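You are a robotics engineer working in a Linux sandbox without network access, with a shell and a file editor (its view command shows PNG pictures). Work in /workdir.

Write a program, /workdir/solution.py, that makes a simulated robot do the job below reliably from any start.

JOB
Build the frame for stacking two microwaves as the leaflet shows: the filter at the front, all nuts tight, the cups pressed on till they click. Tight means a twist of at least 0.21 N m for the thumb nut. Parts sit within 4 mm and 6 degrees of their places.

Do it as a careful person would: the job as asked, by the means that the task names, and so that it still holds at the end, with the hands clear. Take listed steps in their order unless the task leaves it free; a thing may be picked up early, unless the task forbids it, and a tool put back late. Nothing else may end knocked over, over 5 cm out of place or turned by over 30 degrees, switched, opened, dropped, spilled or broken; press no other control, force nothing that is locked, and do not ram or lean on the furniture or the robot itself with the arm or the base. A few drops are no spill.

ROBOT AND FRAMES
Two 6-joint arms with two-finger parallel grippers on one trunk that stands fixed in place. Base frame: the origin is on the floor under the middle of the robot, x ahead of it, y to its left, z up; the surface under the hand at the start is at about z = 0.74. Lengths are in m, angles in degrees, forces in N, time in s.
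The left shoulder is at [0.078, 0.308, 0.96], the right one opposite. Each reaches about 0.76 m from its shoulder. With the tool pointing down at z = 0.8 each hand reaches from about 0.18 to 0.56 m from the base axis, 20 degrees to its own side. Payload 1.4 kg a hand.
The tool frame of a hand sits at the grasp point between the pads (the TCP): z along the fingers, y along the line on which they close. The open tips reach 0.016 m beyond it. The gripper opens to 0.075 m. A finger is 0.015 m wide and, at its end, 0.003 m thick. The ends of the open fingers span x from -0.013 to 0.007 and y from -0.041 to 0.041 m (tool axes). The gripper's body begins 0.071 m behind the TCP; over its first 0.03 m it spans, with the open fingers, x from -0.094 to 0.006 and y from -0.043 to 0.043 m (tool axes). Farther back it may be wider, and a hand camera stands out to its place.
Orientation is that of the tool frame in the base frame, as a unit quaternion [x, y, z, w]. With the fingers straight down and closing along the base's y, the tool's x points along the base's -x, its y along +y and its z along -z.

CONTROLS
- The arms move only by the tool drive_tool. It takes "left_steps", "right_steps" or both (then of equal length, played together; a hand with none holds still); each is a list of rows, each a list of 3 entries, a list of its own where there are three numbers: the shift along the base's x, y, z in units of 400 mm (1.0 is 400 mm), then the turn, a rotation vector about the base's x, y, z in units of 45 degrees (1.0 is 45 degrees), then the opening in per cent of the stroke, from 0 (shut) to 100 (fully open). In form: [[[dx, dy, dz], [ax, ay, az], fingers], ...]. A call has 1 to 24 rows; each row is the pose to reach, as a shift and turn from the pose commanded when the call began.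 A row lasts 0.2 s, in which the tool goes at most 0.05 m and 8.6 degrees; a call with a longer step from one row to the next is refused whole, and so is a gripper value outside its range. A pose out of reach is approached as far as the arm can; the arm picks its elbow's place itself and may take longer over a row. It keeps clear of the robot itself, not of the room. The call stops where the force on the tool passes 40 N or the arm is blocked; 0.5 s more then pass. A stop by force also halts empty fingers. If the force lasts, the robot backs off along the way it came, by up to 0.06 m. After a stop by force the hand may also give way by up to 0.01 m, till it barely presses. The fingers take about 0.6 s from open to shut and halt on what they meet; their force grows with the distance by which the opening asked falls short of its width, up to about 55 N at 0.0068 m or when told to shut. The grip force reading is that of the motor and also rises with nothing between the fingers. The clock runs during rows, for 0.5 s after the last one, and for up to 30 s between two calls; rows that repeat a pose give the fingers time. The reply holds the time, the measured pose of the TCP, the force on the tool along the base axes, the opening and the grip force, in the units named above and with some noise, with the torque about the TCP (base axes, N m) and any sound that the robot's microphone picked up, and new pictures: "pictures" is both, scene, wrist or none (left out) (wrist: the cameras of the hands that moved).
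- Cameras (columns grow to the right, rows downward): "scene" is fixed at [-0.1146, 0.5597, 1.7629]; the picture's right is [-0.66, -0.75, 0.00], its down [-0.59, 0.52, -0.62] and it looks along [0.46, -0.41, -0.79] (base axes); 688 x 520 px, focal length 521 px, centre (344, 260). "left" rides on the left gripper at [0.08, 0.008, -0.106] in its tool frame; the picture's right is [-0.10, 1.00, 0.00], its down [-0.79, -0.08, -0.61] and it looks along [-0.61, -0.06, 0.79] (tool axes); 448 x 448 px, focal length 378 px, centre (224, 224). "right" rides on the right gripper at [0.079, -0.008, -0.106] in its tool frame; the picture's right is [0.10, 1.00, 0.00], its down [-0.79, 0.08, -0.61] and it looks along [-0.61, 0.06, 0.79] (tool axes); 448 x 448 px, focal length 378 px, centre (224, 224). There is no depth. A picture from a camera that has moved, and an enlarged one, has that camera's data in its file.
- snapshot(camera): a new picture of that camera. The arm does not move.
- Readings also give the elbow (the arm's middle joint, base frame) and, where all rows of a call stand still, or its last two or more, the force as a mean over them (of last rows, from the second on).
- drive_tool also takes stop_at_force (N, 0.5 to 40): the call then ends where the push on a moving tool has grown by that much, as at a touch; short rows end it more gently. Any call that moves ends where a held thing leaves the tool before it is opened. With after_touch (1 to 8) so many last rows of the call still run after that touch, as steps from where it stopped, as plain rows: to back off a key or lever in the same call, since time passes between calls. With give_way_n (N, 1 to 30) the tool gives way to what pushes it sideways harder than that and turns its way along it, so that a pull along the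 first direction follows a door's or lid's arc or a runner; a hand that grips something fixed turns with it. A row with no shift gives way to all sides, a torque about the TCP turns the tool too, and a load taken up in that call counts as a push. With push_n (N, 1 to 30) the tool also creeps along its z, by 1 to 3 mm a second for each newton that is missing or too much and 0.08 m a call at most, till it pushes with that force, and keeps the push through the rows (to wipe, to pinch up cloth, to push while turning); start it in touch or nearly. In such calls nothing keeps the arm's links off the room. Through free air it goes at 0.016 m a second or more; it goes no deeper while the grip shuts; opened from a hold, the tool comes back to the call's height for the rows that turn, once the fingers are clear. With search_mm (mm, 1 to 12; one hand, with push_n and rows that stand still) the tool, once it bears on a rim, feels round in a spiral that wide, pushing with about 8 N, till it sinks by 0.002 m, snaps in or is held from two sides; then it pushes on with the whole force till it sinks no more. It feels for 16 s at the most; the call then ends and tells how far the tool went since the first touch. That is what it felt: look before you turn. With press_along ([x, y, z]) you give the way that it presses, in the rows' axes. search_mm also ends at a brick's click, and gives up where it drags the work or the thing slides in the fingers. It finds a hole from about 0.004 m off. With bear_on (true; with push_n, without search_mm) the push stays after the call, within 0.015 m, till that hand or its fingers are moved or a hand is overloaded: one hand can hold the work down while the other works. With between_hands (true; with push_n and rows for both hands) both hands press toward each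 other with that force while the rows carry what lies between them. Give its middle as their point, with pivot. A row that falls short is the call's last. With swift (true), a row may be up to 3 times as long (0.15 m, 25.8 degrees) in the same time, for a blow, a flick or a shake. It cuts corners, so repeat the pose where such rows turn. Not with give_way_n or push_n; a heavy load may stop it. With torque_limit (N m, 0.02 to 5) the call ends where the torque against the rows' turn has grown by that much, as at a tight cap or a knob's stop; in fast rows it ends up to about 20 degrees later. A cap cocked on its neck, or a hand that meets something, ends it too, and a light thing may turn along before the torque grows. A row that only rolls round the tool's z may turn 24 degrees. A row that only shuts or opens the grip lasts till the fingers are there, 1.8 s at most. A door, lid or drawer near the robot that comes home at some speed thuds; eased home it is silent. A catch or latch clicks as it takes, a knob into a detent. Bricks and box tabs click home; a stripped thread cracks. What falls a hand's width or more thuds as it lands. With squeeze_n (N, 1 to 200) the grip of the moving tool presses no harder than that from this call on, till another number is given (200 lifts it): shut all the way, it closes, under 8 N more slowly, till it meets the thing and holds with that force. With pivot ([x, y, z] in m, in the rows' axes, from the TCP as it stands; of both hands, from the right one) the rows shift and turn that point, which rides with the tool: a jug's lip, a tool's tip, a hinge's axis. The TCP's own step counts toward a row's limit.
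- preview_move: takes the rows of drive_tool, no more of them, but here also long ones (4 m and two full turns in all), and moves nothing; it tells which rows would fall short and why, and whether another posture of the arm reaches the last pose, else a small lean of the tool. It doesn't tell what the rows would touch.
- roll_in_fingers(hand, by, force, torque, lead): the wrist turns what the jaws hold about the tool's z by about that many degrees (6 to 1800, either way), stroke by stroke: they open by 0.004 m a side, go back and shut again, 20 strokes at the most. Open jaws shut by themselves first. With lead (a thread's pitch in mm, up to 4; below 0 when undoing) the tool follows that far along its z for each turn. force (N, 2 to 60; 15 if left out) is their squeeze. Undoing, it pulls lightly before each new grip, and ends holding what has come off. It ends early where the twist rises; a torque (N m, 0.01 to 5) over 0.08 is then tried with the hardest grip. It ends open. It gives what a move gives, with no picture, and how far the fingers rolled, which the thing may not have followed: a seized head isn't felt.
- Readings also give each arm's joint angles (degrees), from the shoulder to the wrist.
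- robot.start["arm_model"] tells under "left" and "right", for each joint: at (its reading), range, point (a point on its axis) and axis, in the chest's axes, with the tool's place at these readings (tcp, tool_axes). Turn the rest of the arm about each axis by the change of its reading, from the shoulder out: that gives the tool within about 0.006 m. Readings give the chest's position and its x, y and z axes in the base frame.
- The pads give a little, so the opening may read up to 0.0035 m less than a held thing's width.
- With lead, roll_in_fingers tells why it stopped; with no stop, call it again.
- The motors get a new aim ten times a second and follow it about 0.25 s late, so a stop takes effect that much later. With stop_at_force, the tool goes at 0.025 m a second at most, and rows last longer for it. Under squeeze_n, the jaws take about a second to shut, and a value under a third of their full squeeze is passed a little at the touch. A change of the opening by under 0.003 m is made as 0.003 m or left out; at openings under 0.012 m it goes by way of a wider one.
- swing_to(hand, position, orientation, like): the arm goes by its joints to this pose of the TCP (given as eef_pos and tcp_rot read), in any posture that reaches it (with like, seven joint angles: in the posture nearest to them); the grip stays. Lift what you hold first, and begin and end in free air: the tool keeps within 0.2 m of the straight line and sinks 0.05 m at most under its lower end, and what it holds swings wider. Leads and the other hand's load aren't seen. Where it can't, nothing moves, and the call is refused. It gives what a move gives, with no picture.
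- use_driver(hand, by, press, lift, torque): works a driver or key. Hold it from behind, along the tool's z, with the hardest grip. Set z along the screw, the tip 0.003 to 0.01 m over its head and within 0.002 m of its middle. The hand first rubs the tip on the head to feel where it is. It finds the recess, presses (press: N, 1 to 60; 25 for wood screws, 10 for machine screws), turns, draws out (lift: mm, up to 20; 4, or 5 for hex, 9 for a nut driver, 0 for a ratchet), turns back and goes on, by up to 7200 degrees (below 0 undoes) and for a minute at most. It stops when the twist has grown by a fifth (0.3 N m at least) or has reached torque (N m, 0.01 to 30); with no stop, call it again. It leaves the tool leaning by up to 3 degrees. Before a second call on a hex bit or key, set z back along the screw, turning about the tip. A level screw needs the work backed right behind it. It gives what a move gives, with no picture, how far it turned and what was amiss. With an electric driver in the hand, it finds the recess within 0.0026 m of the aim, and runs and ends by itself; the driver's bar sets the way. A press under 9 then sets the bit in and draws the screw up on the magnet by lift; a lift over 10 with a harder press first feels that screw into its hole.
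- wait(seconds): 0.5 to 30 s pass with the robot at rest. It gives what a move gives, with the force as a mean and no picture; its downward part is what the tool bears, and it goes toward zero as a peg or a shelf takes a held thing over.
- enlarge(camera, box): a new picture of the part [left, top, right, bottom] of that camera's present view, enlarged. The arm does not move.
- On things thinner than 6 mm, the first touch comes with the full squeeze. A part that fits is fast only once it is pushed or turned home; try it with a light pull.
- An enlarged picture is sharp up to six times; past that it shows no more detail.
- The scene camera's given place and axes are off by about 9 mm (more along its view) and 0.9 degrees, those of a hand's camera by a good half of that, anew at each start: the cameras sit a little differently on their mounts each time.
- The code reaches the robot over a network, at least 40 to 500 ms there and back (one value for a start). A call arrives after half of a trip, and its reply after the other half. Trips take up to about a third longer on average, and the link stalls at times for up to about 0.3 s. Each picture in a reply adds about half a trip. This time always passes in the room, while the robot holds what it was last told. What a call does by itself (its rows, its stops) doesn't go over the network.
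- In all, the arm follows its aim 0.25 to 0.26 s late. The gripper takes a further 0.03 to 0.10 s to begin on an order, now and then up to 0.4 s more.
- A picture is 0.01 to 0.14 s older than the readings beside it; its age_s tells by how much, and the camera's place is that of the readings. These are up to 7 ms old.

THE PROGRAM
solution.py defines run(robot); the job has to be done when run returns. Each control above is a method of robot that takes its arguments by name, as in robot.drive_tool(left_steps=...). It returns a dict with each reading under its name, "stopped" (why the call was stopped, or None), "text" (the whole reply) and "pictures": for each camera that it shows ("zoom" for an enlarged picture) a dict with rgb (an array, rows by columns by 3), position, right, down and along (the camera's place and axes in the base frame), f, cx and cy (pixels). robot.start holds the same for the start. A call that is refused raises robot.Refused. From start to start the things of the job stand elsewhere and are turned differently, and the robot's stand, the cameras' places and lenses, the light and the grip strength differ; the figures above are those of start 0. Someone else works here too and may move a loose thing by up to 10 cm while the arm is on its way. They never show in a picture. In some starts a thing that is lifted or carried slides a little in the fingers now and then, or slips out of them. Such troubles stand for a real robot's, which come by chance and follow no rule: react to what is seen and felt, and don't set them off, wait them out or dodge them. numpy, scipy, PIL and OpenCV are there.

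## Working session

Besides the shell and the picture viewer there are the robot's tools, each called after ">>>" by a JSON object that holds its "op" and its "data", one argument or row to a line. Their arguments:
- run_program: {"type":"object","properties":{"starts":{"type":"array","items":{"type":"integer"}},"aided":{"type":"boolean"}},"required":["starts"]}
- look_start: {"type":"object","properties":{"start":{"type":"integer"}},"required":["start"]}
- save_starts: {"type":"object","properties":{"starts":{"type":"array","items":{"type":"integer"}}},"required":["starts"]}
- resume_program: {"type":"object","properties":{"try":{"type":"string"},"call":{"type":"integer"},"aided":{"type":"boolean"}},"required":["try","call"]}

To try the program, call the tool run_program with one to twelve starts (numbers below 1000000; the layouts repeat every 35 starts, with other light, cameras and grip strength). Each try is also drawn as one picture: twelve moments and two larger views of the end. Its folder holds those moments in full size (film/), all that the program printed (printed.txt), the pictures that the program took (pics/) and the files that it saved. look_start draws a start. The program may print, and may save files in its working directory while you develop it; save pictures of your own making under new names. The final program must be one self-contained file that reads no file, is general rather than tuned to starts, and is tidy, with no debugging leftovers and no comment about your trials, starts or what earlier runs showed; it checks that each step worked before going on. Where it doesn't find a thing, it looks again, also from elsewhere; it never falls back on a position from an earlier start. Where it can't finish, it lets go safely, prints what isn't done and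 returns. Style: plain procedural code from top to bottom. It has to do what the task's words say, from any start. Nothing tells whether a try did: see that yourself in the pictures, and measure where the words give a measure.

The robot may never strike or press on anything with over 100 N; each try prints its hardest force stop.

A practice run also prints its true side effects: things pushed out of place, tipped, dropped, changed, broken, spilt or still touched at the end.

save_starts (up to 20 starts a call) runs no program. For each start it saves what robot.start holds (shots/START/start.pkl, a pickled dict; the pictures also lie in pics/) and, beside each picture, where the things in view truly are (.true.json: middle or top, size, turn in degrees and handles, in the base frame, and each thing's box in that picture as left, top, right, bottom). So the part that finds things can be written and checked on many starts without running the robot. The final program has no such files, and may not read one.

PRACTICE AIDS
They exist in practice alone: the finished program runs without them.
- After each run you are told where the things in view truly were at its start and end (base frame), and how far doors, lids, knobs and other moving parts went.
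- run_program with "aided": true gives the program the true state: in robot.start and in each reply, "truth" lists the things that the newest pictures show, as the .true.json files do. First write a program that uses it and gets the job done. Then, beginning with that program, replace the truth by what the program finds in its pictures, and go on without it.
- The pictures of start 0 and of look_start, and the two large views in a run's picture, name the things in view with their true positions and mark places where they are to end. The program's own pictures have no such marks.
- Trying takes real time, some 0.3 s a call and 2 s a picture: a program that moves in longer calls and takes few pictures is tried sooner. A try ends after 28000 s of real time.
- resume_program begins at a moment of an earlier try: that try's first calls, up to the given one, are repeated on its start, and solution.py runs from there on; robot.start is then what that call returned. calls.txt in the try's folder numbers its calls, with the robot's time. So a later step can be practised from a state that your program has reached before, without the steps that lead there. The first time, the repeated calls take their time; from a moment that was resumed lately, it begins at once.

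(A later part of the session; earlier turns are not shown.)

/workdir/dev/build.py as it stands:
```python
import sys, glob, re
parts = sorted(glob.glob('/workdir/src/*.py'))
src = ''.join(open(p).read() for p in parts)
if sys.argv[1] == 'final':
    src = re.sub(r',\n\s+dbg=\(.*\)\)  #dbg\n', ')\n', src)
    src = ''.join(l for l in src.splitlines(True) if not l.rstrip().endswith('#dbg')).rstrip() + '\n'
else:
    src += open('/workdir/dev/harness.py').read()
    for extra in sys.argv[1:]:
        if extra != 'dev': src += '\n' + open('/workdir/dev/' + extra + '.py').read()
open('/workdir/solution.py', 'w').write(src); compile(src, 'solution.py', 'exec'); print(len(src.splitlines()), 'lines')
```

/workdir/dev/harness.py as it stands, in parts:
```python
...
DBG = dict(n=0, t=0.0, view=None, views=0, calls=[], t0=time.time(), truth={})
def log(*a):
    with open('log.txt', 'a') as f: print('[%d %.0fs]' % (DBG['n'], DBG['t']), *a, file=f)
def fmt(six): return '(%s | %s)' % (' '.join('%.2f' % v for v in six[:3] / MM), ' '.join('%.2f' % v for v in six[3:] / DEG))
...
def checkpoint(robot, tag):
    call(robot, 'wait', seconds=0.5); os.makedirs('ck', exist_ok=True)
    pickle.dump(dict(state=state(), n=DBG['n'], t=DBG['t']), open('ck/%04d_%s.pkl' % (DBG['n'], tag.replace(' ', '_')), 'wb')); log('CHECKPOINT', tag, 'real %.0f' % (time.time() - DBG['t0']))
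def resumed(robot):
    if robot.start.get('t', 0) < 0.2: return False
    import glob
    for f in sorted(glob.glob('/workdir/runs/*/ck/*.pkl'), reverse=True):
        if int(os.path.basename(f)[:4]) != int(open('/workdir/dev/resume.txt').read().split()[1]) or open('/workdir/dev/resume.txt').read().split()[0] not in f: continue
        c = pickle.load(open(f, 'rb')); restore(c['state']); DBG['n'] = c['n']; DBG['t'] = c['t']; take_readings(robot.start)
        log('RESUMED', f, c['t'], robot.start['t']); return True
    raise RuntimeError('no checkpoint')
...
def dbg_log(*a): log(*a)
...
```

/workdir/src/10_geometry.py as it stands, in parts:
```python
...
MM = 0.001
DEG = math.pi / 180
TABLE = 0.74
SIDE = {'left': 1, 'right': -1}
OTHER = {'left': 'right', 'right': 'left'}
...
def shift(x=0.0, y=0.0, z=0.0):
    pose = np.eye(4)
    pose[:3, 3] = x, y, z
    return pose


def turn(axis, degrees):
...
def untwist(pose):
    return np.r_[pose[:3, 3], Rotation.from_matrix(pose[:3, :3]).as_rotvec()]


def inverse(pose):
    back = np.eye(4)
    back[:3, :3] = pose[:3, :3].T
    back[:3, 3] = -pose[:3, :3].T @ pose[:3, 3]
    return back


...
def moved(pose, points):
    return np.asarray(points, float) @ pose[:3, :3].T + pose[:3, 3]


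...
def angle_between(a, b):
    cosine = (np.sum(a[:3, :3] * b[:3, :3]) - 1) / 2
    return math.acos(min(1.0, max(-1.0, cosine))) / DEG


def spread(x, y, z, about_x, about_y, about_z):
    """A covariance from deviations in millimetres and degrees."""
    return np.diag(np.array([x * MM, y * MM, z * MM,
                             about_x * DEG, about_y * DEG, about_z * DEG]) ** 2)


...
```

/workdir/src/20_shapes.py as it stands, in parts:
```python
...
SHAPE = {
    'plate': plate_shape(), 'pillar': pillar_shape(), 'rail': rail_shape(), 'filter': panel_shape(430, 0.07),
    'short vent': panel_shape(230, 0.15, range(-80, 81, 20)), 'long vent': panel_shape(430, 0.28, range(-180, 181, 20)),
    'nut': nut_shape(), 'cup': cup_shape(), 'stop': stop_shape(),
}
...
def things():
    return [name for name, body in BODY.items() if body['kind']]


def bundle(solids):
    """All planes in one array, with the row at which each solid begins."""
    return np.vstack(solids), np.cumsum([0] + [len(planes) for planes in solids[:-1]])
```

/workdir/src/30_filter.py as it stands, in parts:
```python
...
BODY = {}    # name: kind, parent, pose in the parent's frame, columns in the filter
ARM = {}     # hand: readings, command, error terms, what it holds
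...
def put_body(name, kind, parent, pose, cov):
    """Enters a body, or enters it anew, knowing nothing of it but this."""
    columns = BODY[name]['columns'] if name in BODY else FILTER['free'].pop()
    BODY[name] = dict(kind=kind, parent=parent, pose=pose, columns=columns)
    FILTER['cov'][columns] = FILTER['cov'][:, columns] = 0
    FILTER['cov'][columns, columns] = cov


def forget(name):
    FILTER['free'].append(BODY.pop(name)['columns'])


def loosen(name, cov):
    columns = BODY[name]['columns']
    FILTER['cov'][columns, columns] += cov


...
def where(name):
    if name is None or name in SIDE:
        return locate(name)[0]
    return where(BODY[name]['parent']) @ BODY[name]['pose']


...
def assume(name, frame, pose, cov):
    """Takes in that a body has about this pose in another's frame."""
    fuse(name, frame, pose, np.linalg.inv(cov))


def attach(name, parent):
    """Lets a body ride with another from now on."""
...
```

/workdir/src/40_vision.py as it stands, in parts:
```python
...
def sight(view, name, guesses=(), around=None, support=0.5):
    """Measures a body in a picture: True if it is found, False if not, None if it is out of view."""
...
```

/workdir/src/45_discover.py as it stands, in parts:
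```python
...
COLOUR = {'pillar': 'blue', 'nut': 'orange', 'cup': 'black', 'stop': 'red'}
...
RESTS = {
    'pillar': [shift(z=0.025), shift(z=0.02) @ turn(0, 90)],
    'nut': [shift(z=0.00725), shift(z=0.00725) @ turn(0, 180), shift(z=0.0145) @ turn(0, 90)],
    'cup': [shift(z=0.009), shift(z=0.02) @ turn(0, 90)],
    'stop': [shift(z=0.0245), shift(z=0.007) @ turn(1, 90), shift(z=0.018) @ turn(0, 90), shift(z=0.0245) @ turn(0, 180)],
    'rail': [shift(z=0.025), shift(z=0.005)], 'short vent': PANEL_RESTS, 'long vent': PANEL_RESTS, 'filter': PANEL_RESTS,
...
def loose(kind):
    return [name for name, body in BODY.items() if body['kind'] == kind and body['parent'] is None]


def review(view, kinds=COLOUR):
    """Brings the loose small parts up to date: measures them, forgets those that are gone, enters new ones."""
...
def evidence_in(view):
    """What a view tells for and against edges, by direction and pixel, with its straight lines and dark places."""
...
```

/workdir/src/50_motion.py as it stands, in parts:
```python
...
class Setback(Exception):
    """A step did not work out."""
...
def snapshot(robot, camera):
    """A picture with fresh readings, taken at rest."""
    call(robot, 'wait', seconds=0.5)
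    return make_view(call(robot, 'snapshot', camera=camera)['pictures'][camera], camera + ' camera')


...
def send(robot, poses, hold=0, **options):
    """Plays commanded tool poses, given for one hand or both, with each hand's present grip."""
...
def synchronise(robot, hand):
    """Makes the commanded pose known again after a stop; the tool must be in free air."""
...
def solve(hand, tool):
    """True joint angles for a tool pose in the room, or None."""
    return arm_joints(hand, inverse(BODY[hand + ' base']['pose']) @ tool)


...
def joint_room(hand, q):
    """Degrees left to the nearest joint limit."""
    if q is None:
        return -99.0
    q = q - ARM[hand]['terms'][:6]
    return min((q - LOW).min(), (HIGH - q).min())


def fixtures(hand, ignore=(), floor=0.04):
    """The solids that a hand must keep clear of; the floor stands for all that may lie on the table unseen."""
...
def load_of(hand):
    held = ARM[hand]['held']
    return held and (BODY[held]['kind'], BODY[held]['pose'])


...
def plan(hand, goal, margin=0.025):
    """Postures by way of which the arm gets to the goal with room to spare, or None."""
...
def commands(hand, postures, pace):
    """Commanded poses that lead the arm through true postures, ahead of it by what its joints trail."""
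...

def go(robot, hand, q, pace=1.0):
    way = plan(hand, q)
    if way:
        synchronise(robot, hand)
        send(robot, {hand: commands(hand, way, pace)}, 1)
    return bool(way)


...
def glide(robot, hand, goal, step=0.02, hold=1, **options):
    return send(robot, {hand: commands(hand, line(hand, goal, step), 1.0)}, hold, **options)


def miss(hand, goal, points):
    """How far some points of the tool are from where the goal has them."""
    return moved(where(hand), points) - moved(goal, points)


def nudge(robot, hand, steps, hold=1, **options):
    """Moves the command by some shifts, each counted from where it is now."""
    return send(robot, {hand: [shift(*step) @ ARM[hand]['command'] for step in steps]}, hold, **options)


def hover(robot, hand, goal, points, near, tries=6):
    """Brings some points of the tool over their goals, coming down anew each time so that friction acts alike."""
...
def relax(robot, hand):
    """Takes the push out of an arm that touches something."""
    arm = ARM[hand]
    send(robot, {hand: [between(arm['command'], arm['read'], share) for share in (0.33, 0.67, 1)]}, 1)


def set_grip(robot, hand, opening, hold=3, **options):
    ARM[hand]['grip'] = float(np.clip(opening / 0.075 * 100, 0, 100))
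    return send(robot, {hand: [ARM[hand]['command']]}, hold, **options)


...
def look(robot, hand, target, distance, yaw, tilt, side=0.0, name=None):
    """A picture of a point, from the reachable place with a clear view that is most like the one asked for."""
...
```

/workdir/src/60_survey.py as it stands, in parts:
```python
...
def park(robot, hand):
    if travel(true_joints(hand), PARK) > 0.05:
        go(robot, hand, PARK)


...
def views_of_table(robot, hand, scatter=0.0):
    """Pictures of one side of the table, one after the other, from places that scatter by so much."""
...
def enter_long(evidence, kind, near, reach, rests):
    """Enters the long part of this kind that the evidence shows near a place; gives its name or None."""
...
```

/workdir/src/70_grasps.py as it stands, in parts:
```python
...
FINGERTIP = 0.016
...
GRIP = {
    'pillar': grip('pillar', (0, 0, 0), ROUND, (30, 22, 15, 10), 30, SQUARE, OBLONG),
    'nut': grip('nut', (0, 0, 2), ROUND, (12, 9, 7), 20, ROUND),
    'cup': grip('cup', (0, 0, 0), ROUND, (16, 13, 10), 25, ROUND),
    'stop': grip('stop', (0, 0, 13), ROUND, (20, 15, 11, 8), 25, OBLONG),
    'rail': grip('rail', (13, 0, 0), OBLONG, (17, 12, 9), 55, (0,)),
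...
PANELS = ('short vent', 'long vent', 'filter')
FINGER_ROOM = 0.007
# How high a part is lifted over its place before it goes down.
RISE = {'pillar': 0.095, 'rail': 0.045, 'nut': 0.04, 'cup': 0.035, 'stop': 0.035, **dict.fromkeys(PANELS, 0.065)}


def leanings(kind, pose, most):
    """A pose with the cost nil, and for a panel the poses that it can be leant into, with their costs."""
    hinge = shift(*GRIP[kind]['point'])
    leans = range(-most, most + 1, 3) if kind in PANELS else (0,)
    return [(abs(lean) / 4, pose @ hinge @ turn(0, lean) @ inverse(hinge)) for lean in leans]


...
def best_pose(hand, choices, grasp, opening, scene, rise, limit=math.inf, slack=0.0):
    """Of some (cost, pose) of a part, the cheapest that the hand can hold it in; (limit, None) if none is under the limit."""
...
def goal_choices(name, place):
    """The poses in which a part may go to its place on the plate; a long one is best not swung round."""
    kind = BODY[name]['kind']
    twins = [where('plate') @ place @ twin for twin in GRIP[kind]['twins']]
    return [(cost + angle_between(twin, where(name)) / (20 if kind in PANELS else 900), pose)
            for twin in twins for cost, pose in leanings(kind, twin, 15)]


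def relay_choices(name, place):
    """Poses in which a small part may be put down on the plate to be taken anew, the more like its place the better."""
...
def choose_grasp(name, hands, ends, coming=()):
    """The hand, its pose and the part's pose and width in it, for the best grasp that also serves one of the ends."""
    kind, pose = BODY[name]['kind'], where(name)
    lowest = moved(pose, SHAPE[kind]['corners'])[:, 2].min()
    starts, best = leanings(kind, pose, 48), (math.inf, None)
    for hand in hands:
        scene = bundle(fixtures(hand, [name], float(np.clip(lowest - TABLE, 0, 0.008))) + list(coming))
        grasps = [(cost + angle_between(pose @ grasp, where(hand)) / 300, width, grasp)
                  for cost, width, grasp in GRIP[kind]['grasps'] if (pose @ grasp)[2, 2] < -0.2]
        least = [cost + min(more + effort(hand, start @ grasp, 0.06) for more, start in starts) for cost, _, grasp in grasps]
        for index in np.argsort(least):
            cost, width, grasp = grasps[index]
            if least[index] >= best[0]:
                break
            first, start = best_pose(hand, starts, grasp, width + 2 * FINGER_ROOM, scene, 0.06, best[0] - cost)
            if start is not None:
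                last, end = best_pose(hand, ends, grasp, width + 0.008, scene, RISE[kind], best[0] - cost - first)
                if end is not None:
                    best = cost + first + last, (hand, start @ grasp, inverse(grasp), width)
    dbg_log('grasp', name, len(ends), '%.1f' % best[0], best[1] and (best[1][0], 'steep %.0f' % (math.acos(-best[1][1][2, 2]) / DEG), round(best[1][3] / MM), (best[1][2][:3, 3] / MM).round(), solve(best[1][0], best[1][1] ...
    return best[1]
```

```bash
cd /workdir; python3 - <<'EOF'
import re
p='src/70_grasps.py'; s=open(p).read()
s=s.replace('''def leanings(kind, pose, most):
    """A pose with the cost nil, and for a panel the poses that it can be leant into, with their costs."""
    hinge = shift(*GRIP[kind]['point'])
''','''def leanings(kind, pose, most, level):
    """A pose with the cost nil, and for a panel those that it can be leant into about some level, with their costs."""
    hinge = shift(z=level)
''')
s=s.replace("for twin in twins for cost, pose in leanings(kind, twin, 15)]","for twin in twins for cost, pose in leanings(kind, twin, 15, -0.022)]")
s=s.replace("starts, best = leanings(kind, pose, 48), (math.inf, None)","starts, best = leanings(kind, pose, 48, 0.014), (math.inf, None)")
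s=s.replace("RISE = {'pillar': 0.095, 'rail': 0.045, 'nut': 0.04, 'cup': 0.035, 'stop': 0.035, **dict.fromkeys(PANELS, 0.065)}",
            "RISE = {'pillar': 0.095, 'rail': 0.055, 'nut': 0.04, 'cup': 0.035, 'stop': 0.035, **dict.fromkeys(PANELS, 0.075)}")
open(p,'w').write(s)

p='src/50_motion.py'; s=open(p).read()
s=s.replace('''def go(robot, hand, q, pace=1.0):
    way = plan(hand, q)
    if way:
        synchronise(robot, hand)
        send(robot, {hand: commands(hand, way, pace)}, 1)
''','''def go(robot, hand, q):
    way, load = plan(hand, q), load_of(hand)
    if way:
        synchronise(robot, hand)
        send(robot, {hand: commands(hand, way, 0.4 if load and load[0] not in COLOUR else 1.0)}, 1)
''')
open(p,'w').write(s)

p='src/60_survey.py'; s=open(p).read()
s=s.rstrip('\n')+'''


def look_from_shoulder(robot, hand, point, distance, name=None, more_yaw=0.0):
    """A picture of a point from the side on which the hand's shoulder lies."""
    x, y = point[0] - 0.06, point[1] - 0.3 * SIDE[hand]
    tilt = float(np.clip((math.hypot(x, y) - 0.5) * 100, -20, 20))
    return look(robot, hand, point, distance, math.atan2(y, x) / DEG + more_yaw, tilt, name=name)


def search_long(robot, kind, near, reach):
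    """Looks for a long part round a place from several sides; gives its name or None."""
    evidence = []
    for hand in SIDE:
        if SIDE[hand] * near[1, 3] > -0.2:
            park(robot, OTHER[hand])
            for along, more_yaw in ((-0.3, -30), (0.3, 30), (0, 0)):
                point = moved(near, (along * SHAPE[kind]['size'], 0, 0))
                view = look_from_shoulder(robot, hand, (*point[:2], TABLE), 0.42, more_yaw=more_yaw)
                if view:
                    evidence.append(evidence_in(view))
    return enter_long(evidence, kind, near, reach, RESTS[kind])


'''
open(p,'w').write(s)
EOF
cat > src/80_handling.py <<'EOF'
# ---------------------------------------------------------------- picking up and putting down

def register(view):
    """Ties a picture to the plate and to what is built on it."""
    sight(view, 'plate', support=0.7)
    for name in things():
        if BODY[name]['parent'] == 'plate':
            sight(view, name, support=0.65)


def nearest(kind, point, reach=math.inf):
    """The loose part of a kind that is nearest to a point, those on the same side first; or None."""
    distances = {name: np.linalg.norm((where(name)[:3, 3] - point) * (1, 2, 0)) for name in loose(kind)}
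    return min((name for name in distances if distances[name] < reach), key=distances.get, default=None)


def inspect(view, name):
    """Fits a loose part anew from a close view; gives the name that it then has."""
    kind, point = BODY[name]['kind'], where(name)[:3, 3]
    if kind not in COLOUR:
        register(view)
        if sight(view, name) is False:
            raise Setback('a %s is not where it was' % kind)
        return name
    forget(name)
    register(view)
    review(view)
    name = nearest(kind, point, 0.06)
    if not name:
        raise Setback('a %s is not where it was' % kind)
    return name


def ends_of(name):
    """The points of a long part that go into or over something, in the room."""
    return moved(where(name), np.array(FIT[BODY[name]['kind']][0]) * MM * (1, 1, 0))


def look_over(robot, name):
    """Measures both ends of a loose long part; True if it is there."""
    found = []
    for point in ends_of(name):
        hand = 'left' if (point[1] + where(name)[1, 3]) / 2 > 0 else 'right'
        park(robot, OTHER[hand])
        view = look_from_shoulder(robot, hand, point * 0.7 + where(name)[:3, 3] * 0.3, 0.3, name)
        if view:
            register(view)
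            found.append(sight(view, name))
    return any(found) and False not in found


def open_up(robot, hand):
    if ARM[hand]['grip'] < 100 and not ARM[hand]['held']:
        set_grip(robot, hand, 0.075, 0)


def move(robot, hand, tool):
    """Goes to a tool pose through free air, with the other hand out of the way if need be."""
    q = solve(hand, tool)
    if q is None or not go(robot, hand, q):
        park(robot, OTHER[hand])
        if q is None or not go(robot, hand, q):
            raise Setback('the %s hand finds no way' % hand)


def withdraw(robot, hand, height):
    """Lifts the tool straight up as far as it can, up to a height."""
    for share in (1, 0.85, 0.7, 0.5, 0.3):
        goal = shift(z=height * share) @ where(hand)
        if joint_room(hand, solve(hand, goal)) > -1:
            return glide(robot, hand, goal, 0.012)


def pick(robot, name, place, hands, relay=False):
    """Takes up a part with a grasp that serves its place, or else a relay; gives the hand that holds it."""
    kind = BODY[name]['kind']
    for attempt in range(5):
        choice = not relay and choose_grasp(name, hands, goal_choices(name, place))
        choice = choice or kind in COLOUR and choose_grasp(name, SIDE, relay_choices(name, place))
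        if not choice:
            raise Setback('a %s is out of reach' % kind)
        hand, tool, inside, width = choice
        above = shift(z=0.06) @ tool
        if attempt and np.abs(miss(hand, above, (0, 0, 0))).max() < 0.02 and angle_between(where(hand), above) < 12:
            break
        park(robot, OTHER[hand])
        open_up(robot, hand)
        move(robot, hand, above)
        name = inspect(snapshot(robot, hand), name)
    ARM[hand]['grip'] = min(100, (width + 2 * FINGER_ROOM * (3 if kind in PANELS else 1)) / 0.075 * 100)
    glide(robot, hand, shift(z=0.045) @ tool, 0.01)
    glide(robot, hand, tool, 0.008)
    hover(robot, hand, tool, [(0, 0, FINGERTIP)], 1.8 * MM, 2)
    set_grip(robot, hand, 0, 2, squeeze_n=GRIP[kind]['squeeze'])
    dbg_log('closed', name, '%.1f of %.1f' % (ARM[hand]['opening'] / MM, width / MM), ARM[hand]['squeeze'], fmt(untwist(inverse(tool) @ where(hand))))  #dbg
    if ARM[hand]['opening'] < max(0.6 * width - 2 * MM, 1.2 * MM):
        set_grip(robot, hand, width + 2 * FINGER_ROOM, 1)
        withdraw(robot, hand, 0.06)
        forget(name)
        raise Setback('the fingers missed a %s' % kind)
    unsure = spread(3, 3, 3, 6, 6, 8) if kind in COLOUR else spread(3.5, 0.5, 3.5, 1, 2, 0.5)
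    put_body(name, kind, hand, inside, unsure)
    ARM[hand]['held'] = name
    withdraw(robot, hand, max(0.06, RISE[kind]))
    dbg_log('lifted', (ARM[hand]['read'] - ARM[hand]['command'])[:3, 3] / MM, miss(hand, shift(z=max(0.06, RISE[kind])) @ tool, (0, 0, 0)) / MM, ARM[hand]['force'])  #dbg
    measure_held(robot, hand)
    return hand


def measure_held(robot, hand, view=None):
    """Makes sure that the hand still has its part, and measures it in a picture, by default the hand's own."""
    name = ARM[hand]['held']
    kind = BODY[name]['kind']
    view = view or snapshot(robot, hand)
    if ARM[hand]['opening'] < 1.2 * MM:
        ARM[hand]['held'] = None
        forget(name)
        raise Setback('a %s slipped out of the fingers' % kind)
    register(view)
    for mm, degrees in ((0.2, 0.3), (2, 4), (5, 12)):
        if kind in COLOUR:
            loosen(name, spread(mm, mm, mm, degrees, degrees, degrees))
        else:
            loosen(name, spread(mm, mm / 10, mm, degrees / 10, degrees / 3, degrees / 30))
        if sight(view, name, support=0.6) is not False:
            return
    if kind in COLOUR:
        raise Setback('the %s in the hand cannot be made out' % kind)


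def release(robot, hand, parent):
    """Lets go of a part that is borne by something else, and draws back; gives its name."""
    arm = ARM[hand]
    name = arm['held']
    attach(name, parent)
    arm['held'] = None
    relax(robot, hand)
    set_grip(robot, hand, arm['opening'] + 0.012, 1)
    loosen(name, spread(1.5, 1.5, 3, 2, 2, 3) if BODY[name]['kind'] in COLOUR else spread(1.5, 1, 5, 2, 0.7, 0.3))
    withdraw(robot, hand, 0.06)
    return name


def reachable_end(hand, choices):
    """Of some (cost, pose) for the held part, the best one, in the plate's frame; or None."""
    name = ARM[hand]['held']
    scene = bundle(fixtures(hand, floor=0.0))
    end = best_pose(hand, choices, inverse(BODY[name]['pose']), ARM[hand]['opening'] + 0.006, scene,
                    RISE[BODY[name]['kind']], slack=1.0)[1]
    return None if end is None else inverse(where('plate')) @ end


def tool_for(hand, end, height):
    """The tool pose that holds the part at a height over an end given in the plate's frame."""
    return shift(z=height) @ where('plate') @ end @ inverse(BODY[ARM[hand]['held']]['pose'])


def set_down(robot, hand, place):
    """Puts the held small part on a free spot of the plate."""
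    name = ARM[hand]['held']
    kind = BODY[name]['kind']
    end = reachable_end(hand, relay_choices(name, place))
    if end is None:
        raise Setback('there is no room to put down a %s' % kind)
    move(robot, hand, tool_for(hand, end, RISE[kind]))
    measure_held(robot, hand)
    glide(robot, hand, tool_for(hand, end, 0.003), 0.008)
    hover(robot, hand, tool_for(hand, end, 0.003), [(0, 0, 0)], 3 * MM, 2)
    nudge(robot, hand, [(0, 0, -depth * MM) for depth in (2, 4, 6, 8)])
    release(robot, hand, None)


EOF
cat > src/85_fitting.py <<'EOF'
# ---------------------------------------------------------------- fitting a part to its place

# For each kind: the points that must meet their counterparts, how deep they go in, and how near they must be.
FIT = {
    'pillar': ([(0, 0, -25)], 8, 0.8), 'rail': ([(-130, 0, -5), (130, 0, -5)], 30, 1.0),
    'short vent': ([(-115, 0, -24), (115, 0, -24)], 50, 1.1), 'long vent': ([(-215, 0, -24), (215, 0, -24)], 50, 1.3),
    'filter': ([(-215, 0, -24), (215, 0, -24)], 50, 1.3),
    'cup': ([(0, 0, -9)], 7, 0.5), 'stop': ([(0, 0, -24.5)], 9, 0.6), 'nut': ([(0, 0, -7)], 20, 0.5),
}


def on_plate(name):
    return inverse(where('plate')) @ where(name)


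def twin_of(name, place):
    """The one of a place's equivalent poses that a part is nearest to."""
    own = on_plate(name)
    return min((place @ twin for twin in GRIP[BODY[name]['kind']]['twins']), key=lambda pose: angle_between(pose, own))


def key_points(name, place):
    """A part's key points in its own frame, whichever way round it goes to its place."""
    return moved(inverse(twin_of(name, place)) @ place, np.array(FIT[BODY[name]['kind']][0]) * MM)


def offsets(name, place):
    """How far a part's key points are from their places, in the plate's axes."""
    points = key_points(name, place)
    return moved(on_plate(name), points) - moved(twin_of(name, place), points)


def is_seated(name, place):
    return np.abs(offsets(name, place)).max() < 3.5 * MM and angle_between(on_plate(name), twin_of(name, place)) < 5.5


def wiggle(robot, hand, radius):
    """Feels round in a spiral and comes back to its middle."""
    turns = np.linspace(0.1, 1, 23)
    nudge(robot, hand, [(radius * t * math.cos(18 * t), radius * t * math.sin(18 * t), 0) for t in turns] + [(0, 0, 0)], 0)


def lower_in(robot, hand, place, end):
    """Brings the held part over its place and lets it in by a few millimetres; True if that worked."""
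    name = ARM[hand]['held']
    kind = BODY[name]['kind']
    _, depth, near = FIT[kind]
    for attempt in range(5):
        glide(robot, hand, tool_for(hand, end, (depth + 14) * MM), 0.01, 0)
        glide(robot, hand, tool_for(hand, end, (depth + 4) * MM), 0.004)
        measure_held(robot, hand)
        if kind not in COLOUR:
            measure_held(robot, hand, snapshot(robot, OTHER[hand]))
        hover(robot, hand, tool_for(hand, end, (depth + 4) * MM), moved(BODY[name]['pose'], key_points(name, place)), near * MM)
        drop = offsets(name, place)[:, 2].max() - (depth - 12) * MM
        nudge(robot, hand, [(0, 0, -step) for step in np.linspace(0, drop, 8)[1:]])
        for radius in (4 * MM, 7 * MM, None):
            if kind not in COLOUR:
                measure_held(robot, hand, snapshot(robot, OTHER[hand]))
            dbg_log('entered', (offsets(name, place) / MM).round(1).tolist(), ARM[hand]['force'])  #dbg
            if offsets(name, place)[:, 2].max() < (depth - 4.5) * MM:
                return True
            if radius:
                wiggle(robot, hand, radius)
    return False


def check_seat(view, name, place):
    """Measures a part that has been let go; if it is not in its place, it counts as loose."""
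    register(view) if False else None
    found = sight(view, name)
    register(view)
    dbg_log('SEATED?', name, found, (offsets(name, place) / MM).round(1).tolist(), angle_between(on_plate(name), twin_of(name, place)))  #dbg
    if not (found and is_seated(name, place)):
        attach(name, None)
        raise Setback('a %s does not sit in its place' % BODY[name]['kind'])
    assume(name, 'plate', twin_of(name, place), spread(1, 1, 0.3, 1, 0.3, 3))


def fit_small(robot, hand, place, end):
    name = ARM[hand]['held']
    kind = BODY[name]['kind']
    move(robot, hand, tool_for(hand, end, RISE[kind]))
    measure_held(robot, hand)
    if not lower_in(robot, hand, place, end):
        withdraw(robot, hand, RISE[kind])
        raise Setback('a %s does not go in' % kind)
    release(robot, hand, 'plate')
    check_seat(snapshot(robot, hand), name, place)
    return name


def watch_ends(robot, hand):
    """Lets the other hand measure both ends of a held long part; it stays to watch the nearer one."""
    name, observer = ARM[hand]['held'], OTHER[hand]
    shoulder = np.array([0.06, 0.3 * SIDE[observer], 0.96])
    for point in sorted(ends_of(name), key=lambda point: -np.linalg.norm(point - shoulder)):
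        view = look_from_shoulder(robot, observer, point * 0.8 + where(name)[:3, 3] * 0.2 - (0, 0, 0.02), 0.27, name)
        if view:
            measure_held(robot, hand, view)


def fit_long(robot, hand, place, end):
    name = ARM[hand]['held']
    kind = BODY[name]['kind']
    depth = FIT[kind][1] * MM
    move(robot, hand, tool_for(hand, end, RISE[kind]))
    measure_held(robot, hand)
    watch_ends(robot, hand)
    if not lower_in(robot, hand, place, end):
        withdraw(robot, hand, RISE[kind] - depth)
        raise Setback('a %s does not go in' % kind)
    lean = math.acos(min(1.0, abs(end[2, 2])))
    height = max(0.0, depth - 6 * MM - 1.5 * MM / max(lean, 1e-3))
    glide(robot, hand, tool_for(hand, end, height - 4 * MM), 0.004)
    dbg_log('sunk', (offsets(name, place) / MM).round(1).tolist(), ARM[hand]['force'], 'lean', lean / DEG)  #dbg
    release(robot, hand, 'plate')
    put_body(name, kind, 'plate', twin_of(name, place), spread(1.5, 1, 3, 2, 0.7, 0.3))
    check_seat(snapshot(robot, OTHER[hand]), name, place)
    return name


def find(robot, kind, place):
    """The loose part of a kind that is nearest to a place; looks for one if none is known."""
    point = (where('plate') @ place)[:3, 3]
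    if kind not in COLOUR:
        return find_long(robot, kind, place)
    for scatter in (0.03, 0.06):
        if not nearest(kind, point, 0.9):
            for hand in sorted(SIDE, key=lambda hand: -SIDE[hand] * place[1, 3]):
                if any(nearest(kind, point, 0.9) for _ in views_of_table(robot, hand, scatter)):
                    break
    name = nearest(kind, point)
    if not name:
        raise Setback('no %s is to be found' % kind)
    return name


def find_long(robot, kind, place):
    near = where('plate') @ place @ shift(y=-0.1 * np.sign((inverse(place)[:3, 3])[1]))
    name = nearest(kind, near[:3, 3], 0.6)
    for attempt in range(3):
        if name:
            if look_over(robot, name):
                return name
            near = where(name)
            forget(name)
        name = search_long(robot, kind, near, (0.2, 0.15, 40))
    raise Setback('no %s is to be found' % kind)


def install(robot, kind, place):
    """Fetches a part of a kind and fits it to a place on the plate; gives its name."""
    hands = [hand for hand in SIDE if SIDE[hand] * place[1, 3] > -0.1]
    for _ in range(8):
        try:
            hand = next((hand for hand in SIDE if ARM[hand]['held']), None)
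            if not hand:
                hand = pick(robot, find(robot, kind, place), place, hands)
            end = reachable_end(hand, goal_choices(ARM[hand]['held'], place))
            if end is None:
                set_down(robot, hand, place)
                continue
            return (fit_small if kind in COLOUR else fit_long)(robot, hand, place, end)
        except Setback as setback:
            dbg_log('SETBACK', setback)  #dbg
            dbg_setback()  #dbg
    raise Setback('a %s could not be fitted' % kind)


EOF
sed -i '/register(view) if False else None/d' src/85_fitting.py
cat >> dev/harness.py <<'EOF'
DBG['setbacks'] = 0; DBG['max_setbacks'] = 99
def dbg_setback():
    DBG['setbacks'] += 1
    if DBG['setbacks'] > DBG['max_setbacks']: raise RuntimeError('too many setbacks')
EOF
cat > dev/e13.py <<'EOF'
def run(robot):
    resumed(robot); DBG['max_setbacks'] = 1
    try:
        install(robot, 'long vent', shift(0.13, 0, 0.027) @ turn(2, 90)); checkpoint(robot, 'long')
        for y in (0.23, -0.23):
            install(robot, 'short vent', shift(0, y, 0.027)); checkpoint(robot, 'short')
        install(robot, 'filter', shift(-0.13, 0, 0.027) @ turn(2, 90)); checkpoint(robot, 'filter')
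        for y in (0.23, -0.23):
            install(robot, 'rail', shift(0, y, 0.058)); checkpoint(robot, 'rail')
    except Exception:
        log(traceback.format_exc())
EOF
echo "023_start0 216" > dev/resume.txt; python3 dev/build.py e13
```

```text
1893 lines
```

>>> {"op": "resume_program", "data": {
  "try": "023_start0",
  "call": 216
}}

```text
start 0: the program ran to its end; ended at 778 s after 303 calls; force stops 0; side effects: none; picture: runs/024_start0/film.png
truly, at the start (base frame, m): stacking plate middle [0.495, 0.01, 0.781], turned -89.0 degrees; air filter middle [0.263, 0.022, 0.772], turned -94.0 degrees; short vent panel middle [0.488, 0.4, 0.772], turned 0.0 degrees; top rail middle [0.497, 0.325, 0.768], turned -90.0 degrees; rear stop middle [0.444, 0.512, 0.772], turned -13.0 degrees; corner pillar middle [0.485, 0.642, 0.765], turned 26.0 degrees; corner pillar middle [0.642, 0.497, 0.765], turned -77.0 degrees; long vent panel middle [0.706, -0.015, 0.772], turned -93.0 degrees; short vent panel middle [0.506, -0.382, 0.772], turned -2.0 degrees; top rail middle [0.518, -0.307, 0.768], turned -92.0 degrees; rear stop middle [0.259, -0.616, 0.764], turned -58.0 degrees; corner pillar middle [0.284, -0.382, 0.765], turned 95.0 degrees; corner pillar middle [0.461, -0.655, 0.765], turned 165.0 degrees; thumb nut middle [0.318, 0.565, 0.755], turned -48.0 degrees; foot cup middle [0.502, 0.556, 0.757], turned -90.0 degrees; thumb nut middle [0.394, 0.549, 0.755], turned 10.0 degrees
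truly, at the end (base frame, m): stacking plate middle [0.495, 0.01, 0.781], turned -89.0 degrees; air filter middle [0.365, 0.007, 0.768], turned -89.0 degrees; short vent panel middle [0.491, 0.241, 0.768], turned 1.0 degrees; top rail middle [0.502, 0.241, 0.808], turned -88.0 degrees; rear stop middle [0.444, 0.512, 0.772], turned -13.0 degrees; corner pillar middle [0.359, 0.237, 0.769], turned 1.0 degrees; corner pillar middle [0.62, 0.244, 0.769], turned -88.0 degrees; long vent panel middle [0.626, 0.014, 0.768], turned -89.0 degrees; short vent panel middle [0.502, -0.22, 0.768], turned 1.0 degrees; top rail middle [0.518, -0.307, 0.768], turned -92.0 degrees; corner pillar middle [0.631, -0.216, 0.769], turned -178.0 degrees; corner pillar middle [0.371, -0.223, 0.769], turned -180.0 degrees; thumb nut middle [0.318, 0.565, 0.755], turned -48.0 degrees; foot cup middle [0.502, 0.556, 0.757], turned -90.0 degrees; thumb nut middle [0.394, 0.549, 0.755], turned 10.0 degrees; foot cup middle [0.502, 0.486, 0.757], turned -90.0 degrees
```

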